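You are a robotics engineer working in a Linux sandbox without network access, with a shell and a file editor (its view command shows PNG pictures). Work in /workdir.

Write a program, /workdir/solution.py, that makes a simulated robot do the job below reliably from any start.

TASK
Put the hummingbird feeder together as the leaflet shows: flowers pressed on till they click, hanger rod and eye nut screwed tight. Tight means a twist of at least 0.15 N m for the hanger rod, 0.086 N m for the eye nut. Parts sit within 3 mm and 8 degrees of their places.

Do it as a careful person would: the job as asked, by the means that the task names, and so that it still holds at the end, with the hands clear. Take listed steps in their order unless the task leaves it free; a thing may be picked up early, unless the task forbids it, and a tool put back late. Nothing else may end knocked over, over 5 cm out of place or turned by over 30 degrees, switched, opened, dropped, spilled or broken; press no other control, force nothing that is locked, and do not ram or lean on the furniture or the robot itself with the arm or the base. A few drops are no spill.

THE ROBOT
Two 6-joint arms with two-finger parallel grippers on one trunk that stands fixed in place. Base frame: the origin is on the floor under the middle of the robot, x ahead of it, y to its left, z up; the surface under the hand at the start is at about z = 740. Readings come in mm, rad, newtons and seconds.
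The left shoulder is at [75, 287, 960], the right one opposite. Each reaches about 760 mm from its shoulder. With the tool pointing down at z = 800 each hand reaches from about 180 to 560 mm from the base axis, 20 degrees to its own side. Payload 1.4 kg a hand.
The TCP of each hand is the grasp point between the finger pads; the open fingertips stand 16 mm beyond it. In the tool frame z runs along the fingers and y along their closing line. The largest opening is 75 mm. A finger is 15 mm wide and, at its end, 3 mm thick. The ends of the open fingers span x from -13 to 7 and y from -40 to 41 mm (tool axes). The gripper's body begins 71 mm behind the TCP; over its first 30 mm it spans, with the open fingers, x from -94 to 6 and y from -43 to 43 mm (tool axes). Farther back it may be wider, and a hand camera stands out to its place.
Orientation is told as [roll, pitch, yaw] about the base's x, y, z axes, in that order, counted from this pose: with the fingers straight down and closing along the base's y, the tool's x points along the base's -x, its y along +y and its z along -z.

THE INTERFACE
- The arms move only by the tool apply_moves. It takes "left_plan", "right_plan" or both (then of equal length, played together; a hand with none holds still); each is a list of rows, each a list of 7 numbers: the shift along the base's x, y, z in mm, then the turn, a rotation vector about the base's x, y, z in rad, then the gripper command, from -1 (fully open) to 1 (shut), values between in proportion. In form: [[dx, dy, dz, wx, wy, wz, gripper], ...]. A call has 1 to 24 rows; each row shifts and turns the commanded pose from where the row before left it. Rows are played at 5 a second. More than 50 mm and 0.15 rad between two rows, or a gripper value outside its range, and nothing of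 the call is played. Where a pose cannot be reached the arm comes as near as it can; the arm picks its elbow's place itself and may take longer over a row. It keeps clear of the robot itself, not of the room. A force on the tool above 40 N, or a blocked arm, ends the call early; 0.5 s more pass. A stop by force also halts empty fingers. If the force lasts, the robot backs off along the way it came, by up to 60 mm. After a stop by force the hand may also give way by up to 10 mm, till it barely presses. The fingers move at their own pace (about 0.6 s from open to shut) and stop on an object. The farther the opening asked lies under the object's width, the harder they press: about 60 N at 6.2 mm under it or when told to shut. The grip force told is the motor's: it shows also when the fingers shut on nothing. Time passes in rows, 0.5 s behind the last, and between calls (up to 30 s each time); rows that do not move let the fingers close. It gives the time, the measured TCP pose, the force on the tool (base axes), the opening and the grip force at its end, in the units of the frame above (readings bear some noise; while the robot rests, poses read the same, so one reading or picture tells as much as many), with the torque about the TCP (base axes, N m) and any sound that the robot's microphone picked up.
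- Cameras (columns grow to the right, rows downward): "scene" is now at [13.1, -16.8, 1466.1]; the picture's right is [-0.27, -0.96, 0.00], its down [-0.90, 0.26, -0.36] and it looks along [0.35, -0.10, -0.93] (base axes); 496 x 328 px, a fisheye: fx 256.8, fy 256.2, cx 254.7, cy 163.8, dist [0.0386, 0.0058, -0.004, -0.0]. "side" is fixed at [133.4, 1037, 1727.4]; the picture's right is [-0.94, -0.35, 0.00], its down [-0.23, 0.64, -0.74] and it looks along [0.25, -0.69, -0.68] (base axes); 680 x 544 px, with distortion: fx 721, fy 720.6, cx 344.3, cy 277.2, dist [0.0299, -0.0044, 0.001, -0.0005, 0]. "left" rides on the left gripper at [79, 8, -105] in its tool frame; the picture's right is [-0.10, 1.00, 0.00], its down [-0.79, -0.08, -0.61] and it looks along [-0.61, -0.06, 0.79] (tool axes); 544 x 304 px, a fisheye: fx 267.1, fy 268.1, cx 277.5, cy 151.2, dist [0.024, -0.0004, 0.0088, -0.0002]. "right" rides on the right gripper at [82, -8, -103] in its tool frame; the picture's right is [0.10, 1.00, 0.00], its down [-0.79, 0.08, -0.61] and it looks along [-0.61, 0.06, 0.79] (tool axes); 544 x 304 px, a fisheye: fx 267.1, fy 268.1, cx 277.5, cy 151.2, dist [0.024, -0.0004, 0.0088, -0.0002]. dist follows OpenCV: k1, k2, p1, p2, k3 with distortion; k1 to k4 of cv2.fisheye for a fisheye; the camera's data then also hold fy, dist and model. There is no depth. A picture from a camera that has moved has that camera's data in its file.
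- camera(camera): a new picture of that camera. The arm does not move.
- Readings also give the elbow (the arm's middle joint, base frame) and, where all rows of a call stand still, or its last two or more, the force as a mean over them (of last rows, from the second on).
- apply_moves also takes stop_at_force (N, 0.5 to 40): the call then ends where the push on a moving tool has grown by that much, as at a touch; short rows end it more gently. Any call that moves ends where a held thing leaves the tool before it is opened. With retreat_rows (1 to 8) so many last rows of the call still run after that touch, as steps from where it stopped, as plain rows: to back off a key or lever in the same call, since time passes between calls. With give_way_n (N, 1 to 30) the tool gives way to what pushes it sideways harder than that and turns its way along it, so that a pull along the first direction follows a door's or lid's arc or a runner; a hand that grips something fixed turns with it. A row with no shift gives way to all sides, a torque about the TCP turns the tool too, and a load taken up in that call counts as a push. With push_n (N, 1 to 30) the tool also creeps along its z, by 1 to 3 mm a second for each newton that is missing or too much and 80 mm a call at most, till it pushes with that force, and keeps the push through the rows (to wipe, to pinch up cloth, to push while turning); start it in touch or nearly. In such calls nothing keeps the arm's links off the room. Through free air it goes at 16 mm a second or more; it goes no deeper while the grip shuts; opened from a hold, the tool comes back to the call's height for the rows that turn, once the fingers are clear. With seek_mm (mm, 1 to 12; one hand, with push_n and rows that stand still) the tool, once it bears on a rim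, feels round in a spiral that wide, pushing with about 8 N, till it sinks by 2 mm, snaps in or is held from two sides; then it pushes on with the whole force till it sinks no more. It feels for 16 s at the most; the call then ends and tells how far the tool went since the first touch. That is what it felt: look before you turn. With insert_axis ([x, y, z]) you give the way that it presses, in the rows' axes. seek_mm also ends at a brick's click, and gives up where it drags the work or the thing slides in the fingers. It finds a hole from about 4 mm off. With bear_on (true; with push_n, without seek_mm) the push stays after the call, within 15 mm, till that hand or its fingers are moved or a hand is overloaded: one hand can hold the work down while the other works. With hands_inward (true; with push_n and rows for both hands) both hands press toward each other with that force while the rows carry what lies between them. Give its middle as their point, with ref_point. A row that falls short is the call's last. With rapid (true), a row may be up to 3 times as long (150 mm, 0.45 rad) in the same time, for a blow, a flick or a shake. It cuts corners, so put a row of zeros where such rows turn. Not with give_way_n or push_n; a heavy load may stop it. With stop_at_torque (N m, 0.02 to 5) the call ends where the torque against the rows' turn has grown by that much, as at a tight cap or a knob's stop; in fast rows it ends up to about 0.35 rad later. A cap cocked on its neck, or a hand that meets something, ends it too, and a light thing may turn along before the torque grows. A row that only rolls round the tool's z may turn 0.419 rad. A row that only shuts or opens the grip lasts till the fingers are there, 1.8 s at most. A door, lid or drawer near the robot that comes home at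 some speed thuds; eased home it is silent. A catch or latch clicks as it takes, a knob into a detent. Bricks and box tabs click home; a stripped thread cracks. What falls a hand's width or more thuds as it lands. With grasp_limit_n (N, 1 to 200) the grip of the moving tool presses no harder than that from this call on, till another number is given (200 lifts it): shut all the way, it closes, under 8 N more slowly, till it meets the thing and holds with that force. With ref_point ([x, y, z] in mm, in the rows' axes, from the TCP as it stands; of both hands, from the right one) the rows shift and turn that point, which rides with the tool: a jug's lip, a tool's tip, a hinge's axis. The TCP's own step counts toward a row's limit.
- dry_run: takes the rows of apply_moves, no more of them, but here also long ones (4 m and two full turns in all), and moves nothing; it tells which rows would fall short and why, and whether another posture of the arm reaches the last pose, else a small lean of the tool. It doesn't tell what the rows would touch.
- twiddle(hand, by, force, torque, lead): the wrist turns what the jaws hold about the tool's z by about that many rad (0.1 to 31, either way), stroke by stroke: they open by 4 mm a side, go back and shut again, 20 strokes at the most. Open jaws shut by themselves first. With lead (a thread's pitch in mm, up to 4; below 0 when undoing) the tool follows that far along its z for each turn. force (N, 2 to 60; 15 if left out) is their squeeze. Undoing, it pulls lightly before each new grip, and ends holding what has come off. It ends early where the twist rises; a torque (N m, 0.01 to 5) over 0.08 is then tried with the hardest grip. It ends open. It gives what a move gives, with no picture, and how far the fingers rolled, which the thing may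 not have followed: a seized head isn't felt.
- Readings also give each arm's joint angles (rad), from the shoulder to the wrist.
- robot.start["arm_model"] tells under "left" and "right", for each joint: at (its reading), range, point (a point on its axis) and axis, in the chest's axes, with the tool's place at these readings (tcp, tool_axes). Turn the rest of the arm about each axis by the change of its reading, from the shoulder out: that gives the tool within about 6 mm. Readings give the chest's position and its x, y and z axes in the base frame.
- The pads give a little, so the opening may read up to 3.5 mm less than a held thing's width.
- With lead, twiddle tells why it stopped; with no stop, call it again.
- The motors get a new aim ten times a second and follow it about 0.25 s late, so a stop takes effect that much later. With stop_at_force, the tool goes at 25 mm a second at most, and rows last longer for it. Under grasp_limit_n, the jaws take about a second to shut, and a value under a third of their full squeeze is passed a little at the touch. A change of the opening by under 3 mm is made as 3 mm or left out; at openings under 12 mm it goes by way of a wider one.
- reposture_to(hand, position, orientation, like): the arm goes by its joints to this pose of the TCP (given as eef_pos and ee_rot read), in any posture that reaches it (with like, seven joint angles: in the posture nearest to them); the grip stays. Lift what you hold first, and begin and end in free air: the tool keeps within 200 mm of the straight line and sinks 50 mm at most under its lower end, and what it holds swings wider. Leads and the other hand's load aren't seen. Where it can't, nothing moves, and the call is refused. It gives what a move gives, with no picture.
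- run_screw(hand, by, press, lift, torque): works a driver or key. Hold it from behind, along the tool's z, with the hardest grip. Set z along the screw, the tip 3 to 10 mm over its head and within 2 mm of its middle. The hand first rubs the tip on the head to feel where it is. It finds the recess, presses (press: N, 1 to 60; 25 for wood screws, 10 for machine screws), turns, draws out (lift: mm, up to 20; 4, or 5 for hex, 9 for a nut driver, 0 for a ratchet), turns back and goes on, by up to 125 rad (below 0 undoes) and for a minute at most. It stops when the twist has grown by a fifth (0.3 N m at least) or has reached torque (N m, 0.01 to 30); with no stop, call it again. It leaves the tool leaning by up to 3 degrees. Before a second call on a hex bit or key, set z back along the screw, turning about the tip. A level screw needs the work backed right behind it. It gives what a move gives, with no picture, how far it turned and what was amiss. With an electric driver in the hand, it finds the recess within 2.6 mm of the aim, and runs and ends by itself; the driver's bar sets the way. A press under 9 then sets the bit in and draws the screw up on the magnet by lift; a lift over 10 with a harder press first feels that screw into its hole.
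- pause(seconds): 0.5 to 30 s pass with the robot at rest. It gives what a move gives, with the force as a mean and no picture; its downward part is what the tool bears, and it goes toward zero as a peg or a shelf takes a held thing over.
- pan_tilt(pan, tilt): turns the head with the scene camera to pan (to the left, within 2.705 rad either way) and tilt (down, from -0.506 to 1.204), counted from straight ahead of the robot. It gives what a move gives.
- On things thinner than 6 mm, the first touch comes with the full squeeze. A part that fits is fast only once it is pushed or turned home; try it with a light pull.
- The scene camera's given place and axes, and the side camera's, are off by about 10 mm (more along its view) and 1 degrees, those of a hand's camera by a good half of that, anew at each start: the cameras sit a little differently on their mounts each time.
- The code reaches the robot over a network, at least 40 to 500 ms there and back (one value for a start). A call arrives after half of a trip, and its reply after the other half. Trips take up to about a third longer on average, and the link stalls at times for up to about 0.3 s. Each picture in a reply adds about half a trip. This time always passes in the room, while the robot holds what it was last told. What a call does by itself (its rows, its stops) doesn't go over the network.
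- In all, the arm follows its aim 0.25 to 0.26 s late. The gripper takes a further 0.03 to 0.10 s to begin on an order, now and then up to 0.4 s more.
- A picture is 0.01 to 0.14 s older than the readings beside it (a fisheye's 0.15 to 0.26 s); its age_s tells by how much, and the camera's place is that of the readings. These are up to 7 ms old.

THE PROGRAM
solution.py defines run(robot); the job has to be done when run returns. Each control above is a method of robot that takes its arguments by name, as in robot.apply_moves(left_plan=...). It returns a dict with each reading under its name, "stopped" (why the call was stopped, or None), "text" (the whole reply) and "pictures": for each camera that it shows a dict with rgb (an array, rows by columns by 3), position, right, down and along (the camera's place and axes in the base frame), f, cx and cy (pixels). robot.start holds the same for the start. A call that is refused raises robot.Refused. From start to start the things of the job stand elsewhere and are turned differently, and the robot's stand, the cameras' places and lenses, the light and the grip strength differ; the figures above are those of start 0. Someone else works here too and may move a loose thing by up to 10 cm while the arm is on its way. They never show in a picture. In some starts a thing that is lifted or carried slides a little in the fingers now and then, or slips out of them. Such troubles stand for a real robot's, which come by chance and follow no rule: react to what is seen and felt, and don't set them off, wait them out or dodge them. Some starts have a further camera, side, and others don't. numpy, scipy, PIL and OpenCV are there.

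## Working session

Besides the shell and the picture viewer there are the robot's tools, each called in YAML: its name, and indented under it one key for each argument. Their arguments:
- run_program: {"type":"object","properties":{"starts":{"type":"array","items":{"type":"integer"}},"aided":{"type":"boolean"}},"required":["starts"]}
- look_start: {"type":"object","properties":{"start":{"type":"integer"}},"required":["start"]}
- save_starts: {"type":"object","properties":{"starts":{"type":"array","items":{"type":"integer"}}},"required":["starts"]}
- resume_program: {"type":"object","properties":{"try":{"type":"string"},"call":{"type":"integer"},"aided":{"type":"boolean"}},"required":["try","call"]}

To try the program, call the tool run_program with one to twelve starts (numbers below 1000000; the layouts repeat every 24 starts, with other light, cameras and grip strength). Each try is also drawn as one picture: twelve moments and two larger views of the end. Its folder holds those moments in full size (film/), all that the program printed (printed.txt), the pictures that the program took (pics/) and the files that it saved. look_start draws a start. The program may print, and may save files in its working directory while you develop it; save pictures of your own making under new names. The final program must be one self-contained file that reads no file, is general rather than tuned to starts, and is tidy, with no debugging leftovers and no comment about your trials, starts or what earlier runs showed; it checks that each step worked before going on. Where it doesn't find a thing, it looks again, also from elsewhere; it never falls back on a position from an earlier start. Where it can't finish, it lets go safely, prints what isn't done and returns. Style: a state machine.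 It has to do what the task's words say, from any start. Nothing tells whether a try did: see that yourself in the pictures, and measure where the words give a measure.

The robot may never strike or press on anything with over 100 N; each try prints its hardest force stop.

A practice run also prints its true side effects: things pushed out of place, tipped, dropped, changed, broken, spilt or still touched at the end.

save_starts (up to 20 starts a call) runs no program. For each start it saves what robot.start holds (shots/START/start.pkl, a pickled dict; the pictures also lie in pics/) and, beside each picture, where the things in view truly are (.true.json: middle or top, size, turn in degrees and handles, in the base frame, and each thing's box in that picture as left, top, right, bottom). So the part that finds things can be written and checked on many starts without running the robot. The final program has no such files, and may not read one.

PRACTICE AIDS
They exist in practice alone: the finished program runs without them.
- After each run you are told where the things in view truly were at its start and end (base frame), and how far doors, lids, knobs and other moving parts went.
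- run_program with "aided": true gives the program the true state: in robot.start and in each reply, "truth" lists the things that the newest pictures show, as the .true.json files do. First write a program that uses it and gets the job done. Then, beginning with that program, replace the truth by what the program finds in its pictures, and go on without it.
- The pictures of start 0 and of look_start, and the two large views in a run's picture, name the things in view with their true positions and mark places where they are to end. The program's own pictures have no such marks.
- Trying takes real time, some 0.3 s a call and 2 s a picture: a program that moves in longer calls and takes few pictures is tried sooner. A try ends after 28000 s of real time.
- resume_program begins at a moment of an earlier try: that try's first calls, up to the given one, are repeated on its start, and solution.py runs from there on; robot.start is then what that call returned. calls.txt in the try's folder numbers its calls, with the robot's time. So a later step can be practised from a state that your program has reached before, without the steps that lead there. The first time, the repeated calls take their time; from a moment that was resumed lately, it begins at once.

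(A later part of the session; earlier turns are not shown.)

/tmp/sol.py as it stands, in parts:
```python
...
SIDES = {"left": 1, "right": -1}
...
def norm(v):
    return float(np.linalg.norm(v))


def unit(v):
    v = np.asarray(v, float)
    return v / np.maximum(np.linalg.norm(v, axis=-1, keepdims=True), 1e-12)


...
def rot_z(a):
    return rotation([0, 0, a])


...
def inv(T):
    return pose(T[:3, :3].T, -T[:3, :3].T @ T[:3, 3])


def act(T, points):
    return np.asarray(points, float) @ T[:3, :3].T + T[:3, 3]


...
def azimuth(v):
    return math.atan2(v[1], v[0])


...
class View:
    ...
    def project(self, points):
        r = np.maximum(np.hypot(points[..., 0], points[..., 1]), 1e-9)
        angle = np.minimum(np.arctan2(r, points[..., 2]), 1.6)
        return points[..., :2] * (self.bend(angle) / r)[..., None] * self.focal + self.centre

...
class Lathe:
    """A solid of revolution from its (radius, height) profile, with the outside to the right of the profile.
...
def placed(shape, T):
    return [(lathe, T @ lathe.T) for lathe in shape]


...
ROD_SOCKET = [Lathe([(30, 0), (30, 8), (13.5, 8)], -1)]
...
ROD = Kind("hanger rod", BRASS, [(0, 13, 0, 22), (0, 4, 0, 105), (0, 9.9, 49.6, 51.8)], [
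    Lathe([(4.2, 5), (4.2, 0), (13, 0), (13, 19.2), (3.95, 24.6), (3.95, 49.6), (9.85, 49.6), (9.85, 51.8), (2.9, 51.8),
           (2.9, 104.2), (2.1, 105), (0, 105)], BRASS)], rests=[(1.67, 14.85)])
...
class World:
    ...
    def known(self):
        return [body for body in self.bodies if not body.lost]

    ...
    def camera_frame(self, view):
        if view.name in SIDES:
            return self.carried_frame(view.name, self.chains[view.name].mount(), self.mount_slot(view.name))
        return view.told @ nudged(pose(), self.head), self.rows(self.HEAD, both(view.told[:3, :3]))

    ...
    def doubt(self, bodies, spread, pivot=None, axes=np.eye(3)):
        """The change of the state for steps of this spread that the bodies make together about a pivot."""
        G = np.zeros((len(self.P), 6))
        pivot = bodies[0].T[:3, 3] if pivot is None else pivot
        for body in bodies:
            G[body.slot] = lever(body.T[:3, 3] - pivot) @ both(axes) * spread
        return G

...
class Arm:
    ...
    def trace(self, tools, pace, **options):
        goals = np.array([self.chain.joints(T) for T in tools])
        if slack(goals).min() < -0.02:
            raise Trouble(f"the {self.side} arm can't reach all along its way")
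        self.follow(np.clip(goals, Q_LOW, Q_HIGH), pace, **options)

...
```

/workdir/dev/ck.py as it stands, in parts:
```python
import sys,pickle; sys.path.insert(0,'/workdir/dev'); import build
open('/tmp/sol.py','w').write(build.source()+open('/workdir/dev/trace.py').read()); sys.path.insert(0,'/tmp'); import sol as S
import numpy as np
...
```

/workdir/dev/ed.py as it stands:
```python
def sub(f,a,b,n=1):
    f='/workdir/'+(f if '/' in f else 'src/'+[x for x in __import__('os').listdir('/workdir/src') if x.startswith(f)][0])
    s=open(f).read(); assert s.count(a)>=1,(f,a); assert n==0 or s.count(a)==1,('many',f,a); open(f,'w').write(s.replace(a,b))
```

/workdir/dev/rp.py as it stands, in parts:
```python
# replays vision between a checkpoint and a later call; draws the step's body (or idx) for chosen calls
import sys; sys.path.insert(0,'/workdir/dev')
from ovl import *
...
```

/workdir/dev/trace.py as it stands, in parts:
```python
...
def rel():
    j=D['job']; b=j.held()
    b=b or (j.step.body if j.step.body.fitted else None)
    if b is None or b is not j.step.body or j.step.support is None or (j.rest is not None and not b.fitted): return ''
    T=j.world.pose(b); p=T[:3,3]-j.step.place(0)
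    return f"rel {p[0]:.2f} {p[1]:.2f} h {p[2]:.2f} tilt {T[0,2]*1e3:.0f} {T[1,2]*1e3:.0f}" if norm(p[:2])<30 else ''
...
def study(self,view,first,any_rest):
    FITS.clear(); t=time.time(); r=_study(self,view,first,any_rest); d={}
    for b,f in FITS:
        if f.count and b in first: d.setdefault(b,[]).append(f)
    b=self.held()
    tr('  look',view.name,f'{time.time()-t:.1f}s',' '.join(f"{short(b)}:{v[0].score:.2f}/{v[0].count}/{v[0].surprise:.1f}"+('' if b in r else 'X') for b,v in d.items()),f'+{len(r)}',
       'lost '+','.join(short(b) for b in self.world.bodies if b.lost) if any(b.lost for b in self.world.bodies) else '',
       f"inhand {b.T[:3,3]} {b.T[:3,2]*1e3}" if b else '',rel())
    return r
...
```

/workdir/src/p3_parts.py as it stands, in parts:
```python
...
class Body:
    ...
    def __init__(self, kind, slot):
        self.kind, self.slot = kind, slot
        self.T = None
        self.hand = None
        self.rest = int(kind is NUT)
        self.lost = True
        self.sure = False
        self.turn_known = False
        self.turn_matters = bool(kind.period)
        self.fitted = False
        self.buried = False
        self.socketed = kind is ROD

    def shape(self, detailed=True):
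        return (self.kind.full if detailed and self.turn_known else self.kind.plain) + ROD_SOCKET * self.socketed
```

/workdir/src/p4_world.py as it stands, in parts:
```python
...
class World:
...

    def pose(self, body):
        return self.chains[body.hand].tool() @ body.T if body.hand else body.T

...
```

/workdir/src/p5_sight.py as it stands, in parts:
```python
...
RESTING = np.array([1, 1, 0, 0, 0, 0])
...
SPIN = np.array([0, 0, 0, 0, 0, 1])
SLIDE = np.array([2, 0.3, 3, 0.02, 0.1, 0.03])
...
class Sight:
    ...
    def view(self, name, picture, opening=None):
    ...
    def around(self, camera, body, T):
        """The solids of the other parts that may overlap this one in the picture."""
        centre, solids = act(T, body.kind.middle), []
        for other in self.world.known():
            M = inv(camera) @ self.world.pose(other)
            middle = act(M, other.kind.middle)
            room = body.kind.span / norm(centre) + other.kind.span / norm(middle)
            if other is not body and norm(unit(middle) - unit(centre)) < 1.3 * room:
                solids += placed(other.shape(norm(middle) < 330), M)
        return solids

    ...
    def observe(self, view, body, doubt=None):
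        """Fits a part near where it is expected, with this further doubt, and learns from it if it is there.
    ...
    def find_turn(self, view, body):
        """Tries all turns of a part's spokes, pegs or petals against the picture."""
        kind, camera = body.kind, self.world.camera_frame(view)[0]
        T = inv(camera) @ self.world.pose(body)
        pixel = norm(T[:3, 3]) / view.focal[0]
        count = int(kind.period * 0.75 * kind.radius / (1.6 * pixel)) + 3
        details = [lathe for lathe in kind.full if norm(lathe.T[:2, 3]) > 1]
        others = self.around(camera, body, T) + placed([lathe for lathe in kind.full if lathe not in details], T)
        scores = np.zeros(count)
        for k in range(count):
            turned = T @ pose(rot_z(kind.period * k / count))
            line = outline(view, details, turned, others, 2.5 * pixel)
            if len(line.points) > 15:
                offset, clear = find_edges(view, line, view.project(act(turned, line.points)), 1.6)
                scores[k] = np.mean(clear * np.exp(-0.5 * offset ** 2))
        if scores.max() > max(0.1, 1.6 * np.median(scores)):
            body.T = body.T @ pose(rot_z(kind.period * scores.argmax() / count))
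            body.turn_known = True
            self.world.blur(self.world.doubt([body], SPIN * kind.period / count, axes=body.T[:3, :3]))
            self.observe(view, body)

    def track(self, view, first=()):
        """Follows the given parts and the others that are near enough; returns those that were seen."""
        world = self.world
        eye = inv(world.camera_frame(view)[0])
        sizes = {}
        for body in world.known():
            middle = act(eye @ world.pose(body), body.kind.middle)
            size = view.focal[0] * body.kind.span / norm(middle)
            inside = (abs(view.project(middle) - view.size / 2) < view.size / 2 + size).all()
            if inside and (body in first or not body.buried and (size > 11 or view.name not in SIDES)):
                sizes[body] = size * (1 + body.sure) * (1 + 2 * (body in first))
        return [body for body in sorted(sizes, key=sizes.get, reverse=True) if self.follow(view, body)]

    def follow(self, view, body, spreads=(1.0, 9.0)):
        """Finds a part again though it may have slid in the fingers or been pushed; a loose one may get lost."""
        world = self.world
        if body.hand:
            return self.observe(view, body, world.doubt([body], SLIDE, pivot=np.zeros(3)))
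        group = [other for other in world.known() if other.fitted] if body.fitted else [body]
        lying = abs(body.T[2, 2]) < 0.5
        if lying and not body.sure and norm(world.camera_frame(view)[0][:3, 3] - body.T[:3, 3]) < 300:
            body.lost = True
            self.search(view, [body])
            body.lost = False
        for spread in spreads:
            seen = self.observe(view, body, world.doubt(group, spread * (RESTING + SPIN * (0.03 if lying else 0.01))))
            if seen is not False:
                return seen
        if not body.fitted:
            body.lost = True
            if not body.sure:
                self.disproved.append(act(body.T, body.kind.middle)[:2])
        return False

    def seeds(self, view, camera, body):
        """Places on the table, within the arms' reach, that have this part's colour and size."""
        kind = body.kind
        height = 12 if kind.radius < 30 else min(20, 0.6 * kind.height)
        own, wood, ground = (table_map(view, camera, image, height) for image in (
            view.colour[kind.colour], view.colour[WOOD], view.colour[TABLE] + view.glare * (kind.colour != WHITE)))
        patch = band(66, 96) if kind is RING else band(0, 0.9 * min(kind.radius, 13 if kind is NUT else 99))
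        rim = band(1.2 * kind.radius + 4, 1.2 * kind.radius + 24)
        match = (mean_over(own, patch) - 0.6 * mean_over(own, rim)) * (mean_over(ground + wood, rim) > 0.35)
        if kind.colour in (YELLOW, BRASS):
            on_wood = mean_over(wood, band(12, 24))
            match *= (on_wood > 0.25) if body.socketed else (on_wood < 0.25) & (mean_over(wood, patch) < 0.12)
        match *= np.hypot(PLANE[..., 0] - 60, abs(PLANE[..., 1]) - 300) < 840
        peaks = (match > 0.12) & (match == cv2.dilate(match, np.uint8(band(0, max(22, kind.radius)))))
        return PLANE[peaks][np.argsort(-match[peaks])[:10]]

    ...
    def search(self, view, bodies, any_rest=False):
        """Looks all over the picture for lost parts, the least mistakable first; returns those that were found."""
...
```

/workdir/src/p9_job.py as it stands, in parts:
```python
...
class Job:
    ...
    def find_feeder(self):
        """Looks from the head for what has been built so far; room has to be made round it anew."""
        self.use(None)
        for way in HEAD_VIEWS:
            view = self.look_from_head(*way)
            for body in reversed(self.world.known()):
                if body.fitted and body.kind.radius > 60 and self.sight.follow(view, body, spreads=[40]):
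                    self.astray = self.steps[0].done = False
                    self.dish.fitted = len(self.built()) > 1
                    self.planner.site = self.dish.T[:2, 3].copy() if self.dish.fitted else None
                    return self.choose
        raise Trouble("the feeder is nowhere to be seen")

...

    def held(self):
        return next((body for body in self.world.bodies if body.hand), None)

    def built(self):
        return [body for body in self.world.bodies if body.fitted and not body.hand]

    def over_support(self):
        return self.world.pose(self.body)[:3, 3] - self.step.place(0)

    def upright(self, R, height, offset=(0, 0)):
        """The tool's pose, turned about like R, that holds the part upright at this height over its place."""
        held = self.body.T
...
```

```bash
cd /workdir && cat runs/019_start10/trace.txt | cut -c1-170 | head -230
```

```text
   0 SURVEY  t=0
   4   look scene 3.7s  +12   
   6   look scene 0.2s  +10   
   8   fingers 19.0 19.6 0.1 
  10   fingers 75.0 75.0 0.0 
  12   look right 0.3s  +4   
  14   look right 0.2s  +6   
  16   look right 0.1s  +6   
  18   look right 0.1s  +8   
  21   fingers 19.0 19.4 0.1 
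  23   fingers 75.0 75.0 0.0 
  25   look left 0.1s  +4   
  27   look left 0.3s  +6   
  29   look left 0.2s  +4   
  31   look left 0.2s  +8   
  31   site [300.  80.]
  31 PICK dish t=64 left rest 0 hold [ 0.  0. 62.] lean 0.00 cant 0.00 cost 0.0
  33   look left 0.1s dish:0.80/96/0.9 +3   
  36   look left 0.1s dish:0.82/87/0.7 +4   
  37   glide [ 0.4 -0.4 -0.2]  [0.7, -0.3, 1.6]
  38   look left 0.1s dish:0.79/93/1.1 +4   
  42   settled [ 0.7 -0.  -0.9  3.7  3.  -2.6] 
  43   fingers 0.0 7.1 36.5 
  44   glide [0.6 0.1 6.8]  [0.5, 0.0, -3.3]
  45   look left 0.1s dish:0.86/73/0.4 +3  inhand [-1.1  0.  62.2] [    4.5    -0.4 -1000. ] 
  45 SET_DOWN dish t=89
  45   berth [300.  80.] [ -0.   0. -10.]
  47   look left 0.1s dish:0.89/72/0.1 +2  inhand [-1.1  0.  62.1] [    4.1    -0.  -1000. ] 
  48   settled [ 0.4 -0.7  0.9 -1.1 -2.3 -2.4] 
  49   glide [ 0.3 -0.3 -2.1]  [-0.3, 0.1, 3.5]
  50   fingers 22.0 22.1 0.0 
  52   look left 0.1s dish:0.87/87/0.2 +4   
  52 PICK ring t=103 left rest None hold [35.3 85.3 15.4] lean 0.00 cant 0.00 cost 0.0
  54   look left 0.8s ring:0.02/279/1.5 +4   
  56   look left 0.1s ring:0.90/278/0.8 +4   
  59   look left 0.1s ring:0.89/259/0.7 +3   
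  60   glide [-0.5  0.8 -0.3]  [0.4, -0.1, 1.8]
  61   look left 0.1s ring:0.86/248/0.8 +3   
  65   settled [  0.2  -0.1  -0.8 -12.8  -1.1  -0.4] 
  66   fingers 0.0 5.8 31.8 
  67   glide [2.6 0.8 6.4]  [0.7, -0.3, -2.7]
  68   look left 0.1s ring:0.92/246/1.3 +3  inhand [ -6.6 -92.4  22.6] [ -13.4    6.5 -999.9] 
  68 FIT ring t=132
  71   look left 0.2s ring:0.94/244/0.4 dish:0.87/87/0.5 +4  inhand [ -6.4 -92.3  22.9] [ -14.5    2.7 -999.9] rel 1.32 1.85 h 89.17 tilt -2 -7
  74   look left 0.1s ring:0.92/245/0.1 dish:0.80/88/1.0 +3  inhand [ -6.4 -92.3  22.9] [ -14.5    2.  -999.9] rel -1.92 -0.64 h 40.83 tilt 6 -3
  75   settled [ -0.1   0.3  -1.2  -6.6  -3.9 -39. ] rel 2.26 -1.42 h 40.60 tilt 4 -7
  76   dip rel -4.58 1.95 h 28.19 tilt 40 -24 [-2.0, 0.5, 0.5]
  77   glide [-0.5 -0.8 -1.9] rel -4.02 2.79 h 23.56 tilt 1 -2 [4.1, -1.9, 0.6]
  77 LEAVE ring t=156
  78   fingers 21.3 20.7 0.1 rel -4.02 2.79 h 23.56 tilt 1 -2
  80   look left 0.1s ring:0.85/226/0.7 dish:0.84/63/2.9 +4   rel -2.78 2.09 h 24.16 tilt -1 -0
  80 PICK cove t=161 right rest None hold [ 0.  0. 16.] lean 0.00 cant 0.00 cost 0.0
  84   look right 0.1s cove:0.96/62/1.3 +6   
  87   look right 0.2s cove:0.93/71/1.3 +6   
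  88   glide [0.3 2.2 0.1]  [-1.2, -1.8, 1.4]
  89   look right 0.2s cove:0.93/69/1.8 +5   
  91   settled [-0.   0.5  0.4 -4.4 -5.6  9.6] 
  92   fingers 0.0 23.0 32.3 
  93   glide [0.2 0.1 5.8]  [0.3, -0.1, -3.2]
  94   look right 0.2s cove:0.92/69/0.4 +6  inhand [ 0.1 -0.1 25.1] [   6.2   10.6 -999.9] 
  94 FIT cove t=190
  96   look right 0.2s cove:0.80/47/0.1 ring:0.92/158/1.5 dish:0.86/58/0.5 +6  inhand [ 0.1 -0.1 25.1] [   7.3   10.2 -999.9] 
  99   look right 0.1s ring:0.88/79/0.6 cove:0.85/54/0.2 +4  inhand [ 0.1 -0.1 25. ] [   6.1   10.7 -999.9] rel -0.06 0.06 h 76.83 tilt 2 2
 100   settled [-0.1  0.2 -0.4 11.3 12.2 80.2] rel 0.83 0.86 h 77.18 tilt -12 12
 101   dip rel -0.53 -0.84 h 69.52 tilt -3 23 [-0.1, -0.5, 0.6]
 102   glide [-0.2  0.5 -1.5] rel -0.33 -1.60 h 35.32 tilt 0 9 [2.7, 4.1, 8.8]
 102 LEAVE cove t=209
 103   fingers 37.8 38.1 0.0 rel -0.33 -1.60 h 35.32 tilt 0 9
 105   look right 0.1s ring:0.88/170/2.4 dish:0.51/23/0.5 cove:0.90/60/1.6 +4   rel -0.17 -0.35 h 35.84 tilt -2 -1
 105 PICK flow3 t=214 right rest None hold [ 0.   0.  17.5] lean 0.00 cant 0.00 cost 0.0
 108   look right 0.2s flow3:0.60/74/0.9 +7   
 111   look right 0.1s flow3:0.79/94/0.5 +6   
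 112   glide [ 1.8 -0.1 -0.9]  [-0.3, 0.9, 2.2]
 113   look right 0.1s flow3:0.75/102/0.5 +6   
 114   settled [ 0.2 -0.1 -0.4  0.1  3.9 -5.9] 
 115   fingers 0.0 25.8 32.5 
 116   glide [-1.2 -0.3 -1.2]  [-0.2, 0.7, -2.7]
 117   look right 0.2s flow3:0.76/60/0.3 +7  inhand [ 0.3  0.  23.9] [    3.     -4.8 -1000. ] 
 117 FIT flow3 t=236
 120   look right 0.2s cove:0.83/60/1.5 flow3:0.79/56/1.1 +4  inhand [ 0.7  0.  23.9] [ -48.5    3.9 -998.8] rel 0.65 0.62 h 31.00 tilt -22 40
 123   look right 0.2s cove:0.82/66/1.4 flow3:0.76/54/0.3 +5  inhand [ 0.6  0.  24. ] [ -49.3    5.9 -998.8] rel -0.78 0.66 h 18.93 tilt -2 2
 124   settled [ -0.2  -0.4  -0.5   0.7   4.8 -44.7] rel 0.99 1.59 h 18.86 tilt -5 1
 125   dip rel -0.54 -0.63 h 11.59 tilt 3 12 [-0.1, -0.5, 1.3]
 126   glide [ 0.3  0.6 -0.6] rel -0.81 -1.27 h 8.13 tilt -0 2 [0.9, 0.4, 1.2]
 126 PRESS flow3 t=259
 127    !! ['heard: snap'] None
 127   push 10 rel -1.36 -1.53 h 5.89 tilt 2 3 [1.1, 3.1, 10.6]
 128 LEAVE flow3 t=262
 129   fingers 40.0 39.8 0.1 rel -0.40 -1.19 h 7.13 tilt -2 2
 131   look right 0.2s cove:0.85/62/1.8 flow3:0.74/63/0.7 +5   rel -0.19 -0.66 h 7.65 tilt -2 5
 131 PICK flow1 t=267 right rest 0 hold [ 0.   0.  17.5] lean 0.30 cant 0.00 cost 0.3
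 133   look right 0.2s flow1:0.63/84/1.6 +4   
 136   look right 0.1s flow1:0.80/111/0.8 +3   
 137   glide [-1.1 -0.  -2.3]  [-2.1, -2.0, 1.0]
 138   look right 0.1s flow1:0.78/117/0.6 +3   
 143   settled [ 0.8  0.7  0.6 -0.  -4.5 -3.9] 
 144   fingers 0.0 25.8 32.2 
 145   glide [1.6 0.3 3.2]  [0.6, 0.2, -2.2]
 146   look right 0.1s flow1:0.89/77/0.6 +3  inhand [ 3.3  0.1 22.6] [-254.5   -5.4 -967.1] 
 146 SET_DOWN flow1 t=294
 146   berth [ 450 -100] [ 2.2  1.2 -9.7]
 148   look right 0.2s flow1:0.87/77/0.3 +6  inhand [ 3.2  0.  22.8] [-245.1   -3.  -969.5] 
 149   settled [ 2.7  0.7  0.3  3.6  0.4 -1.9] 
 150   glide [ 1.5  0.1 -1.7]  [-3.7, -1.0, 2.3]
 151   fingers 40.0 40.0 0.0 
 153   look right 0.2s flow1:0.80/89/0.4 +8   
 153 PICK flow1 t=310 right rest None hold [ 0.   0.  17.5] lean 0.00 cant 0.00 cost 0.0
 156   look right 0.1s flow1:0.78/81/0.5 +6   
 159   look right 0.2s flow1:0.81/94/0.5 +5   
 160   glide [3.7 2.  3.1]  [-1.2, -1.1, 0.8]
 161   look right 0.1s flow1:0.81/99/0.9 +5   
 163   settled [-0.2 -0.1 -0.7 -1.7 -3.3  1.5] 
 164   fingers 0.0 26.0 32.1 
 165   glide [0.9 0.4 4.2]  [2.0, 0.1, -2.1]
 166   look right 0.1s flow1:0.78/56/0.3 +5  inhand [ 0.8 -0.1 24.2] [   -2.1     4.  -1000. ] 
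 166 FIT flow1 t=331
 169   look right 0.2s cove:0.91/36/1.8 flow1:0.73/53/0.4 +5  inhand [ 0.8 -0.  24.2] [ -11.3    4.3 -999.9] rel -0.18 -1.66 h 26.94 tilt 17 8
 172   look right 0.3s cove:0.86/38/1.1 flow1:0.69/52/0.6 +5  inhand [ 0.9  0.  24.1] [ -19.4    5.2 -999.8] rel 0.63 -0.87 h 18.86 tilt 8 3
 173   settled [ 0.  -0.3 -0.2  2.1 -9.  56.1] rel 0.76 1.49 h 18.61 tilt 9 2
 174   dip rel -0.53 -0.07 h 11.49 tilt 17 12 [-0.3, -1.2, 1.1]
 175   glide [-1.1  0.1 -0.9] rel 0.64 -0.08 h 8.35 tilt -3 -4 [4.0, 6.5, 2.2]
 175 PRESS flow1 t=352
 176   push 10 rel 0.48 -1.63 h 6.63 tilt -3 2 [-3.3, -4.2, 7.4]
 177    !! ['heard: snap'] None
 177   push 16 rel 0.64 -1.74 h 4.81 tilt -4 2 [2.3, 4.2, 15.3]
 178 LEAVE flow1 t=358
 179   fingers 40.0 40.0 0.1 rel 0.64 -0.15 h 6.91 tilt -3 -5
 181   look right 0.2s cove:0.90/45/0.8 flow1:0.74/68/0.8 +6   rel 0.48 0.04 h 7.10 tilt -5 -0
 181 PICK flow2 t=363 right rest None hold [ 0.   0.  17.5] lean 0.00 cant 0.00 cost 0.0
 183   look right 0.2s flow2:0.78/79/1.4 +5   
 186   look right 0.1s flow2:0.80/94/0.7 +3   
 187   glide [2.9 1.6 1.8]  [-3.5, -1.3, 1.2]
 188   look right 0.1s flow2:0.80/102/0.2 +3   
 191   settled [ 0.5 -0.6  0.2 -4.  -3.3  0.8] 
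 192   fingers 0.0 26.0 32.4 
 193   glide [-0.8 -0.4  1. ]  [3.1, 1.0, -1.5]
 194   look right 0.2s flow2:0.82/56/1.2 +5  inhand [ 1.1 -0.2 25.7] [  14.3   24.  -999.6] 
 194 FIT flow2 t=386
 197   look right 0.2s cove:0.77/30/2.1 flow2:0.76/52/0.8 +4  inhand [ 1.9 -0.2 24.9] [ -33.1   17.1 -999.3] rel -5.00 -1.60 h 29.94 tilt 27 53
 200   look right 0.2s cove:0.81/36/1.7 flow2:0.82/51/0.8 +4  inhand [ 1.8 -0.1 24.8] [ -18.6   13.4 -999.7] rel -0.20 -1.27 h 18.60 tilt 2 -9
 208   settled [  0.3   0.3   0.5  -8.   21.2 117.4] rel 0.41 1.09 h 17.89 tilt -22 -7
 209   dip rel -0.74 -2.04 h 9.27 tilt -14 12 [-1.4, -3.2, 1.4]
 210   glide [ 0.   0.  -1.1] rel -0.83 -2.02 h 8.56 tilt 2 -1 [3.0, 6.0, 4.4]
 210 PRESS flow2 t=421
 211   push 10 rel -0.36 -2.34 h 7.66 tilt 1 1 [-1.0, -1.9, 6.8]
 212    !! ['heard: snap'] None
 212   push 16 rel 0.09 -2.12 h 6.17 tilt -0 -0 [-1.3, 1.3, 12.8]
 213 LEAVE flow2 t=427
 214   fingers 40.0 40.0 0.1 rel -0.59 -1.61 h 7.74 tilt 1 -3
 216   look right 0.2s cove:0.83/39/1.3 flow2:0.76/84/0.8 +5   rel -0.42 -1.30 h 8.22 tilt -3 -0
 216 PICK flow5 t=432 right rest None hold [ 0.   0.  17.5] lean 0.00 cant 0.00 cost 0.0
 219   look right 0.1s flow5:0.82/80/2.0 +3   
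 222   look right 0.1s flow5:0.81/96/1.4 +3   
 223   glide [ 1.3 -1.2 -0.7]  [-4.5, 0.0, 0.7]
 224   look right 0.1s flow5:0.79/98/0.7 +3   
 227   settled [-0.2 -0.3  0.4 10.4  1.3 -7.8] 
 228   fingers 0.0 25.8 32.1 
 229   glide [-0.3 -0.1  1. ]  [0.7, 0.0, -2.0]
 230   look right 0.1s flow5:0.79/54/0.5 +3  inhand [ 0.3  0.2 22.4] [   -8.2    -1.8 -1000. ] 
 230 FIT flow5 t=457
 233   look right 0.2s cove:0.80/50/2.5 flow5:0.73/49/0.7 +5  inhand [ 0.3  0.1 22.4] [   -3.9    -4.1 -1000. ] rel 1.20 1.03 h 29.99 tilt 7 0
 236   look right 0.2s cove:0.82/58/1.9 flow5:0.74/56/0.3 +5  inhand [ 0.3  0.1 22.3] [   -8.7    -2.8 -1000. ] rel -1.58 -0.42 h 17.66 tilt 0 8
 239   settled [  0.3  -0.    0.6   7.3  -1.  -68.1] rel 0.39 1.56 h 17.82 tilt 1 7
 240   dip rel -0.41 -0.77 h 9.49 tilt 7 23 [-0.5, -2.3, 0.7]
 241   glide [ 0.5 -1.  -1. ] rel -0.90 0.14 h 8.46 tilt -2 2 [2.1, 3.0, 1.0]
 241 PRESS flow5 t=485
 242   push 10 rel -0.88 0.46 h 7.45 tilt -2 1 [-0.3, -1.0, 7.4]
 243    !! ['heard: snap'] None
 243   push 16 rel -0.96 0.57 h 5.99 tilt -2 -0 [-2.0, -1.4, 12.0]
 244 LEAVE flow5 t=490
 245   fingers 40.0 40.0 0.0 rel -0.27 0.32 h 7.29 tilt -7 1
 247   look right 0.2s cove:0.89/47/2.2 flow5:0.77/81/0.8 +5   rel 0.12 0.06 h 7.75 tilt -3 2
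 247 PICK flow4 t=495 right rest None hold [ 0.   0.  17.5] lean 0.00 cant 0.00 cost 0.0
 250   look right 0.0s flow4:0.79/80/0.9 +1   
 253   look right 0.0s flow4:0.80/94/0.2 +1   
 254   glide [2.8 0.5 0.8]  [-1.3, -0.5, 1.9]
 255   look right 0.0s flow4:0.82/99/0.4 +1   
 256   settled [ 0.2  0.8  0.  -1.2  8.3  3.7] 
 257   fingers 0.0 25.8 32.5 
 258   glide [ 2.  -0.6  2.8]  [1.0, 1.5, -2.8]
 259   look right 0.0s flow4:0.86/54/0.4 +1  inhand [ 0.5 -0.  23.4] [ -10.4    8.6 -999.9] 
 259 FIT flow4 t=518
 262   look right 0.2s cove:0.86/43/1.4 flow4:0.80/53/0.4 +5  inhand [ 0.6 -0.1 23.3] [  -8.2   11.  -999.9] rel 1.09 -0.08 h 28.15 tilt 1 -1
 265   look right 0.2s cove:0.87/46/1.6 flow4:0.79/50/0.4 +5  inhand [ 0.6 -0.1 23.3] [  -5.1   10.4 -999.9] rel -1.56 -0.42 h 20.48 tilt 1 1
 266   settled [  0.2   0.4   1.3  -5.6   4.4 -23.3] rel 0.84 0.84 h 17.14 tilt -4 -6
 267   dip rel -1.04 -1.76 h 8.39 tilt 9 10 [-3.7, -3.4, 1.4]
 268   glide [-0.6 -0.9 -0.6] rel -0.40 -0.82 h 8.10 tilt -2 -2 [3.7, 4.4, 1.7]
 268 PRESS flow4 t=540
 269   push 10 rel -1.01 -0.79 h 6.74 tilt -2 -3 [0.4, 0.5, 8.1]
 270    !! ['heard: snap'] None
 270   push 16 rel -1.45 -0.27 h 5.20 tilt -3 -3 [-0.4, -0.9, 12.7]
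 271 LEAVE flow4 t=546
 272   fingers 40.0 40.0 0.1 rel -1.13 -0.07 h 6.73 tilt -5 -5
 274   look right 0.2s cove:0.88/50/1.3 flow4:0.74/70/0.9 +5   rel -0.72 -0.17 h 7.35 tilt -1 -6
 274 PICK rod t=552 left rest 0 hold [ 0.   0.  50.7] lean 0.95 cant 0.00 cost 2.7
 280   look left 0.0s rod:0.87/211/5.0 +1   
 283   look left 0.0s rod:0.79/265/3.6 +1   
 284   glide [-0.8  0.7  0.2]  [-8.0, -1.9, 0.9]
 285   look left 0.0s rod:0.75/244/3.1 +1   
 293   settled [-0.1  0.2 -1.4 -3.6 -1.   1.9] 
 294   fingers 0.0 18.9 32.0 
 295   glide [ 6.9  1.1 23.1]  [-1.7, 0.6, -2.5]
 296   look left 0.0s rod:0.66/253/2.0 +1  inhand [35.8  0.2 31.3] [-805.5   -4.1 -592.6] 
 296 SET_DOWN rod t=598
 296   berth [490 380] [ 7.9  1.4 -5.9]
 299   look left 0.1s rod:0.85/258/1.4 +4  inhand [32.1 -0.1 35.2] [-771.2    1.  -636.6] 
 301   settled [ 0.3 -0.3  1.7  1.1 -5.7  1.4] 
 302   glide [-2.  -0.7 -3.4]  [-0.1, 0.2, 3.3]
 303   fingers 33.7 33.8 0.1 
 305   look left 0.1s rod:0.83/258/1.1 +4   
 305 PICK rod t=621 left rest None hold [ 0.   0.  50.7] lean 0.00 cant 0.00 cost 0.0
 309   look left 0.1s rod:0.82/136/1.6 +4   
 312   look left 0.1s rod:0.79/231/2.1 +4   
 313   glide [-1.3  0.5 -0.5]  [-0.4, -0.4, 1.3]
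 314   look left 0.1s rod:0.79/255/0.8 +3   
 316   settled [ 0.1 -0.   0.4 -6.1 -1.6 12.1] 
 317   fingers 0.0 18.5 32.3 
 318   glide [2.9 0.5 7.5]  [0.5, 0.4, -2.4]
 319   look left 0.1s rod:0.82/180/0.9 +4  inhand [ 0.1 -1.  49.8] [   2.6   18.8 -999.8] 
 319 FIT rod t=648
 322   look left 0.2s rod:0.78/156/0.3 dish:0.41/40/3.3X cove:0.89/57/2.6 +4  inhand [ 0.  -1.1 49.8] [   5.8   20.4 -999.8] rel 2.50 5.05 h 87.29 tilt -12 -13
 325   look left 0.1s rod:0.81/175/0.1 dish:0.28/14/0.3X cove:0.97/59/0.6 +4  inhand [ 0.1 -1.1 49.7] [   5.7   20.2 -999.8] rel -0.65 -0.17 h 77.54 tilt 6 -2
 327   settled [ -0.3   0.3  -0.9  -2.8  -7.7 -75.1] rel 1.81 -1.39 h 77.69 tilt 8 -3
 328   dip rel -2.80 1.48 h 67.44 tilt 37 -21 [-2.4, 1.6, 1.4]
 329   glide [ 0.6  0.1 -1.4] rel -3.61 1.24 h 66.91 tilt 5 2 [3.5, -2.5, 0.9]
 335   fingers 33.7 33.3 0.2 rel -4.06 -0.21 h 64.95 tilt 15 6
 335   twists 0.04(6) 0.06(8) 0.08(7) 0.06(6) turned 3.6 rel -0.13 0.07 h 66.66 tilt -2 1
 335 REGRIP rod t=690
 339   look left 0.1s rod:0.70/214/2.7 dish:0.23/13/0.4X cove:0.94/52/0.8 +4   rel -0.15 0.16 h 66.23 tilt -2 -0
 340   settled [ 0.2  0.6 -0.8  6.5 -9.4  1.1] rel -0.15 0.16 h 66.23 tilt -2 -0
```

```bash
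cd /workdir && cat > /tmp/e1.py <<'EOF'
import sys; sys.path.insert(0,'/workdir/dev')
from ed import sub
sub('p3','''        self.socketed = kind is ROD

    def shape(self, detailed=True):
        return (self.kind.full if detailed and self.turn_known else self.kind.plain) + ROD_SOCKET * self.socketed
''','''        self.socketed = kind is ROD
        self.extras = []

    def shape(self, detailed=True):
        own = self.kind.full + self.extras if detailed and self.turn_known else self.kind.plain
        return own + ROD_SOCKET * self.socketed

    def take_on(self, other, place):
        """Adds the shape of a part that stands fast and upright at this place on it."""
        T = pose(rot_z(azimuth(self.T[:3, :3].T @ other.T[:3, 0])), place)
        self.extras += [Lathe(lathe.profile, lathe.colour, M, lathe.flush) for lathe, M in placed(other.shape(), T)]
        other.buried = True
''')
sub('p5','''            if other is not body and norm(unit(middle) - unit(centre)) < 1.3 * room:
''','''            apart = other is not body and not (other.buried and body.extras)
            if apart and norm(unit(middle) - unit(centre)) < 1.3 * room:
''')
sub('p5','''        details = [lathe for lathe in kind.full if norm(lathe.T[:2, 3]) > 1]
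''','''        angles = (np.arange(count) - count // 2) * kind.period / count
        details = [lathe for lathe in kind.full + body.extras if norm(lathe.T[:2, 3]) > 1]
''')
sub('p5','''        for k in range(count):
            turned = T @ pose(rot_z(kind.period * k / count))
''','''        for k, angle in enumerate(angles):
            turned = T @ pose(rot_z(angle))
''')
sub('p5','''body.T @ pose(rot_z(kind.period * scores.argmax() / count))''','''body.T @ pose(rot_z(angles[scores.argmax()]))''')
a=open('/workdir/src/p5_sight.py').read()
i=a.index('    def track(self'); k=a.index('    def seeds(self')
a=a[:i]+'''    def track(self, view, first=()):
        """Follows the given parts and the loose ones that are near enough; returns those that were seen."""
        world = self.world
        eye = inv(world.camera_frame(view)[0])
        sizes = {}
        for body in world.known():
            middle = act(eye @ world.pose(body), body.kind.middle)
            size = view.focal[0] * body.kind.span / norm(middle)
            inside = (abs(view.project(middle) - view.size / 2) < view.size / 2 + size).all()
            if inside and (body in first or not body.fitted and (size > 11 or view.name not in SIDES)):
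                sizes[body] = size * (1 + body.sure) * (1 + 2 * (body in first))
        near = sorted(sizes, key=sizes.get, reverse=True)
        seen = [body for body in near if self.follow(view, body)]
        built = [body for body in near if body in world.built()]
        if not set(built) & set(seen) and any(self.follow_feeder(view, body, 9) for body in built):
            seen += [body for body in built if self.follow(view, body)]
        return seen

    def follow_feeder(self, view, body, spread):
        """Finds a fitted part again though all that is built may have been pushed about so far."""
        return self.observe(view, body, self.world.doubt(self.world.built(), spread * (RESTING + 0.01 * SPIN)))

    def follow(self, view, body):
        """Finds a part again though it may have slid in the fingers or been pushed; a loose one may get lost."""
        world = self.world
        if body.hand:
            return any(self.observe(view, body, world.doubt([body], spread * SLIDE, np.zeros(3))) for spread in (1, 3))
        if body.fitted:
            return self.follow_feeder(view, body, 1)
        lying = abs(body.T[2, 2]) < 0.5
        if lying and not body.sure and norm(world.camera_frame(view)[0][:3, 3] - body.T[:3, 3]) < 300:
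            body.lost = True
            self.search(view, [body])
            body.lost = False
        for spread in (1, 9):
            seen = self.observe(view, body, world.doubt([body], spread * (RESTING + SPIN * (0.03 if lying else 0.01))))
            if seen is not False:
                return seen
        self.give_up(body)
        return False

    def give_up(self, body):
        """Notes that a loose part is not where it was thought to be."""
        body.lost = True
        if not body.sure:
            self.disproved.append(act(body.T, body.kind.middle)[:2])

'''+a[k:]
open('/workdir/src/p5_sight.py','w').write(a)
sub('p4','''    def pose(self, body):
''','''    def built(self):
        return [body for body in self.bodies if body.fitted and not body.hand]

    def held(self):
        return next((body for body in self.bodies if body.hand), None)

    def pose(self, body):
''')
sub('p9','''    def held(self):
        return next((body for body in self.world.bodies if body.hand), None)

    def built(self):
        return [body for body in self.world.bodies if body.fitted and not body.hand]

''','')
sub('p9','self.built()','self.world.built()',0)
sub('p9','self.held()','self.world.held()',0)
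sub('dev/trace.py','j.held()','j.world.held()',0)
sub('dev/trace.py','self.held()','self.world.held()',0)
EOF
python /tmp/e1.py; for s in 4 7 9 10 11 12 13 19; do echo -n "$s: "; awk '/ FIT /{if(n)printf "%s:%d ",nm,n; n=0; nm=$3} /  dip rel/{n++} END{printf "%s:%d\n",nm,n}' runs/019_start$s/trace.txt; done; ls runs/019_start11/pics | head -20
```

```text
4: ring:1 cove:1 flow4:1 flow1:1 flow3:1 flow2:1 flow5:1 rod:1 guar:1 moat:1 nut:1
7: ring:1 cove:1 flow2:1 flow4:1 flow1:1 flow5:1 flow3:1 rod:1 guar:1 moat:1 nut:1
9: ring:1 cove:1 flow1:1 flow2:1 flow4:1 flow3:1 flow5:1 rod:1 guar:1 moat:10
10: ring:1 cove:1 flow3:1 flow1:1 flow2:1 flow5:1 flow4:1 rod:1 guar:1 moat:1 nut:1
11: ring:1 cove:1 flow5:1
12: ring:1 cove:1 flow3:1 flow1:16 flow1:16 flow1:16 flow1:16 flow1:16 flow1:16 flow1:3
13: ring:1 cove:1 flow5:1 flow2:1 flow3:1 flow1:1 flow4:1 rod:1 guar:1 moat:1 nut:1
19: ring:1 cove:1 flow2:1 flow3:1 flow4:1 flow5:1 flow1:1 rod:1 guar:1 moat:1 nut:1
000_left.json
000_left.png
000_right.json
000_right.png
000_scene.json
000_scene.png
000_side.json
000_side.png
005_scene.json
005_scene.png
007_scene.json
007_scene.png
011_right.json
011_right.png
013_right.json
013_right.png
014_right.json
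014_right.png
017_right.json
017_right.png
```

```bash
cd /workdir && awk '/PICK moat/{p=1} /TROUBLE/{p=0} p' runs/019_start9/trace.txt | cut -c1-190 | tail -n 68
```

```text
 543 PICK moat t=1036 right rest None hold [ 0.  0. 20.] lean 0.00 cant 0.00 cost 0.0
 548   look right 0.0s moat:0.81/114/1.2 +2   
 551   look right 0.0s moat:0.83/114/0.7 +1   
 552   glide [ 1.1  0.5 -0. ]  [0.1, -0.3, 1.3]
 553   look right 0.0s moat:0.80/113/0.3 +1   
 555   settled [ 0.7  0.2  0.6 -1.7 -6.   2.2] 
 556   fingers 0.0 44.7 32.2 
 557   glide [-0.6  0.   0.1]  [0.1, 0.9, -2.3]
 558   look right 0.0s moat:0.80/69/0.6 +2  inhand [-0.   0.  22.6] [    0.1     0.5 -1000. ] 
 558 FIT moat t=1063
 561   look right 0.1s guar:0.97/39/1.6 moat:0.66/71/0.1 +3  inhand [-0.   0.  22.5] [   -0.3    -0.  -1000. ] rel 0.18 -2.92 h 120.66 tilt 0 -2
 564   look right 0.1s guar:0.97/39/1.0 moat:0.62/69/0.1 +3  inhand [ 0.   0.  22.5] [   -0.3    -0.1 -1000. ] rel -1.32 -0.09 h 110.31 tilt 3 3
 567   settled [  0.    0.1  -0.3   0.5  -2.1 -27.9] rel 0.29 0.34 h 109.06 tilt 2 1
 568   dip rel -0.22 -0.08 h 103.34 tilt 12 11 [-1.1, -1.6, 2.4]
 569   look right 0.1s guar:0.96/40/0.7 moat:0.67/71/0.1 +3  inhand [ 0.   0.  22.4] [   -0.4    -0.2 -1000. ] rel 0.08 -0.34 h 103.79 tilt 12 11
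 570   glide [0.8 1.3 2.4] rel -0.97 -1.42 h 107.61 tilt 6 8 [2.9, 3.7, -0.4]
 571   look right 0.1s guar:0.94/40/0.9 moat:0.64/71/0.1 +3  inhand [ 0.   0.1 22.4] [   -0.1    -0.6 -1000. ] rel -1.62 -1.25 h 107.45 tilt 7 7
 575   settled [  0.1   0.   -0.2  -5.6   1.4 -37. ] rel 1.01 0.45 h 108.95 tilt -1 -6
 576   dip rel 0.47 0.12 h 103.76 tilt 8 5 [-3.1, -4.5, 2.3]
 577   look right 0.1s guar:0.97/40/0.4 moat:0.62/71/0.1 +3  inhand [ 0.   0.1 22.4] [   -0.     -0.9 -1000. ] rel 0.60 -0.12 h 104.04 tilt 8 5
 578   glide [ 0.  -1.1  1.1] rel -0.04 1.18 h 108.88 tilt 0 -3 [0.7, -0.7, -2.4]
 579   look right 0.2s guar:0.96/38/0.6 moat:0.61/70/0.0 +3  inhand [ 0.   0.1 22.4] [    0.1    -0.8 -1000. ] rel -0.23 1.24 h 108.58 tilt 0 -3
 587   settled [ -0.4  -0.5   0.5  -0.7  -3.2 -38.5] rel 0.22 -0.00 h 108.28 tilt 3 -1
 588   dip rel -0.22 -0.60 h 103.94 tilt 10 8 [-2.4, -3.4, 2.1]
 589   look right 0.1s guar:0.96/40/0.4 moat:0.64/71/0.1 +3  inhand [ 0.   0.1 22.4] [    0.     -0.8 -1000. ] rel -0.34 -1.00 h 104.03 tilt 11 9
 590   glide [ 0.6 -0.3  2.1] rel -0.67 0.30 h 107.91 tilt 4 1 [0.4, 0.3, -2.2]
 591   look right 0.1s guar:0.97/39/0.4 moat:0.65/69/0.1 +3  inhand [ 0.   0.1 22.4] [   -0.     -0.7 -1000. ] rel -0.92 0.41 h 107.84 tilt 4 1
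 593   settled [  0.3  -0.2   1.3  -4.5  -1.4 -12.4] rel -0.18 1.91 h 107.50 tilt 1 -4
 594   dip rel -0.37 1.63 h 103.41 tilt 7 3 [-1.7, -2.1, 1.4]
 595   look right 0.1s guar:0.94/38/0.6 moat:0.64/70/0.1 +3  inhand [ 0.   0.1 22.4] [    0.     -0.6 -1000. ] rel -0.00 1.44 h 103.63 tilt 6 3
 596   glide [-0.1 -1.   2.3] rel -0.05 0.91 h 107.73 tilt 5 3 [0.2, 0.0, -1.8]
 597   look right 0.1s guar:0.93/39/0.6 moat:0.61/70/0.1 +3  inhand [ 0.   0.1 22.4] [    0.1    -0.7 -1000. ] rel -0.16 1.35 h 107.58 tilt 5 2
 599   settled [-0.1 -0.2 -1.5 -0.9 -4.7 -8.9] rel -1.03 0.70 h 110.27 tilt 5 -1
 600   dip rel -1.70 -0.00 h 102.90 tilt 17 15 [-1.7, -2.9, 2.3]
 601   look right 0.1s guar:0.97/40/0.5 moat:0.63/71/0.2 +3  inhand [ 0.   0.1 22.4] [    0.1    -0.9 -1000. ] rel -1.48 -0.27 h 103.11 tilt 17 15
 602   glide [ 0.6 -0.8  3.5] rel -0.76 0.72 h 106.45 tilt 7 4 [3.2, 5.8, 0.5]
 603   look right 0.1s guar:0.94/39/0.5 moat:0.62/70/0.1 +3  inhand [ 0.   0.1 22.4] [    0.2    -0.8 -1000. ] rel -0.89 0.71 h 106.17 tilt 7 5
 607   settled [  0.   -0.    1.2  -3.2  -3.6 -67.8] rel 1.83 0.49 h 107.58 tilt 4 -3
 608   dip rel 1.28 -0.01 h 104.99 tilt 8 2 [-2.4, -3.0, 2.9]
 609   look right 0.1s guar:0.96/39/0.9 moat:0.63/70/0.1 +3  inhand [ 0.   0.1 22.4] [    0.4    -0.8 -1000. ] rel 1.87 -0.60 h 105.26 tilt 8 3
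 610   glide [-0.6 -0.2 -0. ] rel 0.70 0.21 h 110.02 tilt -3 0 [2.5, 3.2, -0.6]
 611   look right 0.1s guar:0.95/39/0.7 moat:0.62/69/0.0 +3  inhand [ 0.   0.1 22.4] [    0.4    -0.7 -1000. ] rel 0.13 0.14 h 109.98 tilt -2 0
 615   settled [ -0.4   0.1  -0.7   2.2  -0.7 -39.6] rel 0.97 -1.37 h 109.50 tilt 1 2
 616   dip rel 0.64 -1.94 h 104.87 tilt 9 13 [-2.9, -4.2, 2.4]
 617   look right 0.1s guar:0.96/39/0.3 moat:0.67/71/0.1 +3  inhand [ 0.   0.1 22.4] [    0.4    -0.8 -1000. ] rel 0.47 -1.83 h 105.05 tilt 9 12
 618   glide [-0.1 -0.4  0.5] rel 0.13 0.42 h 109.53 tilt -0 1 [1.6, 1.9, -1.0]
 619   look right 0.1s guar:0.96/39/0.3 moat:0.63/70/0.2 +3  inhand [ 0.   0.1 22.4] [    0.5    -0.6 -1000. ] rel 0.01 0.25 h 109.43 tilt -0 2
 628   settled [ -0.4  -0.8  -0.3   3.6  -1.7 -14.8] rel -0.28 -0.28 h 109.09 tilt 2 4
 629   dip rel -0.85 -1.02 h 103.80 tilt 10 15 [-2.9, -2.5, 2.2]
 630   look right 0.1s guar:0.94/41/0.4 moat:0.68/71/0.1 +3  inhand [ 0.   0.1 22.4] [    0.5    -0.7 -1000. ] rel -0.63 -0.90 h 103.93 tilt 10 14
 631   glide [ 0.2 -0.2  2.2] rel -0.27 0.05 h 107.80 tilt 3 5 [0.7, 1.8, -0.3]
 632   look right 0.1s guar:0.96/41/0.4 moat:0.63/71/0.1 +3  inhand [ 0.   0.1 22.4] [    0.5    -0.6 -1000. ] rel -0.38 -0.15 h 107.71 tilt 3 6
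 635   settled [ -0.1   0.1  -0.9  -6.8   7.3 -16.3] rel 1.73 1.90 h 109.67 tilt -7 -7
 636   dip rel 1.21 1.40 h 104.31 tilt 2 3 [-3.0, -1.0, 1.7]
 637   look right 0.1s guar:0.95/40/0.5 moat:0.64/70/0.2 +3  inhand [-0.   0.1 22.4] [    0.6    -0.6 -1000. ] rel 0.81 1.30 h 104.42 tilt 3 4
 638   glide [ 0.2 -0.2  2.3] rel -0.21 0.15 h 107.74 tilt 2 4 [0.3, 0.9, -1.7]
 639   look right 0.1s guar:0.94/38/0.6 moat:0.62/69/0.1 +3  inhand [-0.   0.1 22.4] [    0.8    -0.7 -1000. ] rel -0.19 0.60 h 107.74 tilt 2 3
 640   settled [ 0.3  0.5  1.3  3.9 -3.  17.1] rel -1.22 1.25 h 107.46 tilt 3 4
 641   dip rel -1.82 0.23 h 100.17 tilt 15 19 [-0.6, -1.1, 1.3]
 642   glide [ 0.  -0.1 -1.3] rel -1.82 0.40 h 70.11 tilt -1 -2 [4.4, 4.3, 3.4]
 642 LEAVE moat t=1178
 643   fingers 59.6 59.8 0.0 rel -1.82 0.40 h 70.11 tilt -1 -2
 645   look right 0.1s guar:0.99/55/0.6 rod:0.73/30/1.0 moat:0.70/118/0.6 +4   rel -1.45 0.17 h 70.02 tilt 3 3
```

```bash
cd /workdir && awk '/LEAVE rod/{p=1} /PICK moat/{p=0} p' runs/019_start9/trace.txt | cut -c1-190 | tail -n 48; grep -A3 "LEAVE guar\|LEAVE moat" runs/019_start*/trace.txt | grep look | cut -c1-200
```

```text
 515 LEAVE rod t=979
 517   look left 0.1s rod:0.64/138/1.8 cove:0.91/28/0.8 +4   rel 0.07 -0.39 h 62.48 tilt 6 9
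 517 PICK guar t=983 left rest None hold [ 0.  0. 27.] lean 0.00 cant 0.00 cost 0.0
 521   look left 0.0s guar:0.94/74/1.9 +1   
 524   look left 0.0s guar:0.92/81/0.9 +1   
 525   glide [-2.3 -0.6 -2.2]  [0.5, -0.7, 1.7]
 526   look left 0.0s guar:0.94/76/0.9 +1   
 527   settled [-0.3  0.1  0.7 -0.2 -3.4  5.4] 
 528   fingers 0.0 22.7 32.2 
 529   glide [1.8 0.8 5.4]  [0.2, 0.3, -3.2]
 530   look left 0.0s guar:0.94/79/0.2 +1  inhand [ 1.3 -0.2 36. ] [    5.3     7.3 -1000. ] 
 530 FIT guar t=1004
 534   look left 0.1s guar:0.87/74/0.2 cove:0.72/11/1.2 rod:0.71/85/2.1 +5  inhand [ 1.4 -0.2 35.9] [    6.3     7.2 -1000. ] 
 537   look left 0.1s guar:0.93/79/0.1 +3  inhand [ 1.4 -0.2 35.8] [    6.4     7.2 -1000. ] rel -2.23 -0.07 h 96.61 tilt 4 2
 538   settled [  0.4  -0.2   1.1  -8.  -10.8  63.8] rel -0.02 -0.44 h 92.67 tilt 11 -8
 539   dip rel -1.16 1.68 h 82.40 tilt 27 -34 [-1.3, 3.6, -0.7]
 540   glide [-0.3  1.3 -1.3] rel -1.02 0.41 h 36.08 tilt 4 -0 [1.8, -1.8, 5.6]
 540 LEAVE guar t=1032
 541   fingers 37.8 37.8 0.2 rel -1.02 0.41 h 36.08 tilt 4 -0
 543   look left 0.1s guar:0.96/68/1.1 rod:0.84/59/1.2 +4   rel -0.96 0.30 h 36.83 tilt -1 1
runs/019_start10/trace.txt- 481   look left 0.1s guar:0.97/68/0.7 rod:0.83/58/1.0 +4   rel -1.41 0.10 h 36.74 tilt -4 4
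runs/019_start10/trace.txt- 534   look left 0.1s guar:0.98/59/0.9 rod:0.66/26/0.2 moat:0.76/119/0.3 +4   rel -1.55 0.74 h 70.76 tilt 1 -3
runs/019_start13/trace.txt- 502   look left 0.1s guar:0.96/58/1.1 rod:0.89/64/1.6 +3   rel -0.15 1.01 h 36.51 tilt -5 2
runs/019_start13/trace.txt- 530   look right 0.1s guar:0.99/63/0.7 rod:0.90/23/0.7 moat:0.70/116/0.5 +5   rel -1.20 -1.12 h 70.34 tilt 1 6
runs/019_start19/trace.txt- 520   look left 0.1s guar:0.86/56/1.3 rod:0.75/59/2.0 +3   rel -1.52 -0.20 h 37.77 tilt 5 7
runs/019_start19/trace.txt- 553   look right 0.2s guar:0.93/67/0.7 rod:0.42/25/0.3X moat:0.68/121/0.8 +4   rel -0.71 -0.40 h 69.52 tilt 1 2
runs/019_start4/trace.txt- 531   look left 0.1s guar:0.97/62/0.8 rod:0.78/65/0.7 +3   rel -0.91 0.84 h 36.87 tilt 2 2
runs/019_start4/trace.txt- 565   look right 0.1s guar:0.99/55/0.5 rod:0.92/25/0.6 moat:0.71/116/0.5 +5   rel -0.08 -0.26 h 69.91 tilt 1 1
runs/019_start7/trace.txt- 530   look left 0.1s guar:0.97/59/1.0 rod:0.84/55/1.3 +4   rel -0.44 -0.44 h 36.39 tilt 0 0
runs/019_start7/trace.txt- 559   look right 0.1s guar:0.99/59/0.6 rod:0.89/27/0.3 moat:0.74/118/0.8 +4   rel -0.40 -0.76 h 70.75 tilt -2 4
runs/019_start9/trace.txt- 543   look left 0.1s guar:0.96/68/1.1 rod:0.84/59/1.2 +4   rel -0.96 0.30 h 36.83 tilt -1 1
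runs/019_start9/trace.txt- 645   look right 0.1s guar:0.99/55/0.6 rod:0.73/30/1.0 moat:0.70/118/0.6 +4   rel -1.45 0.17 h 70.02 tilt 3 3
```

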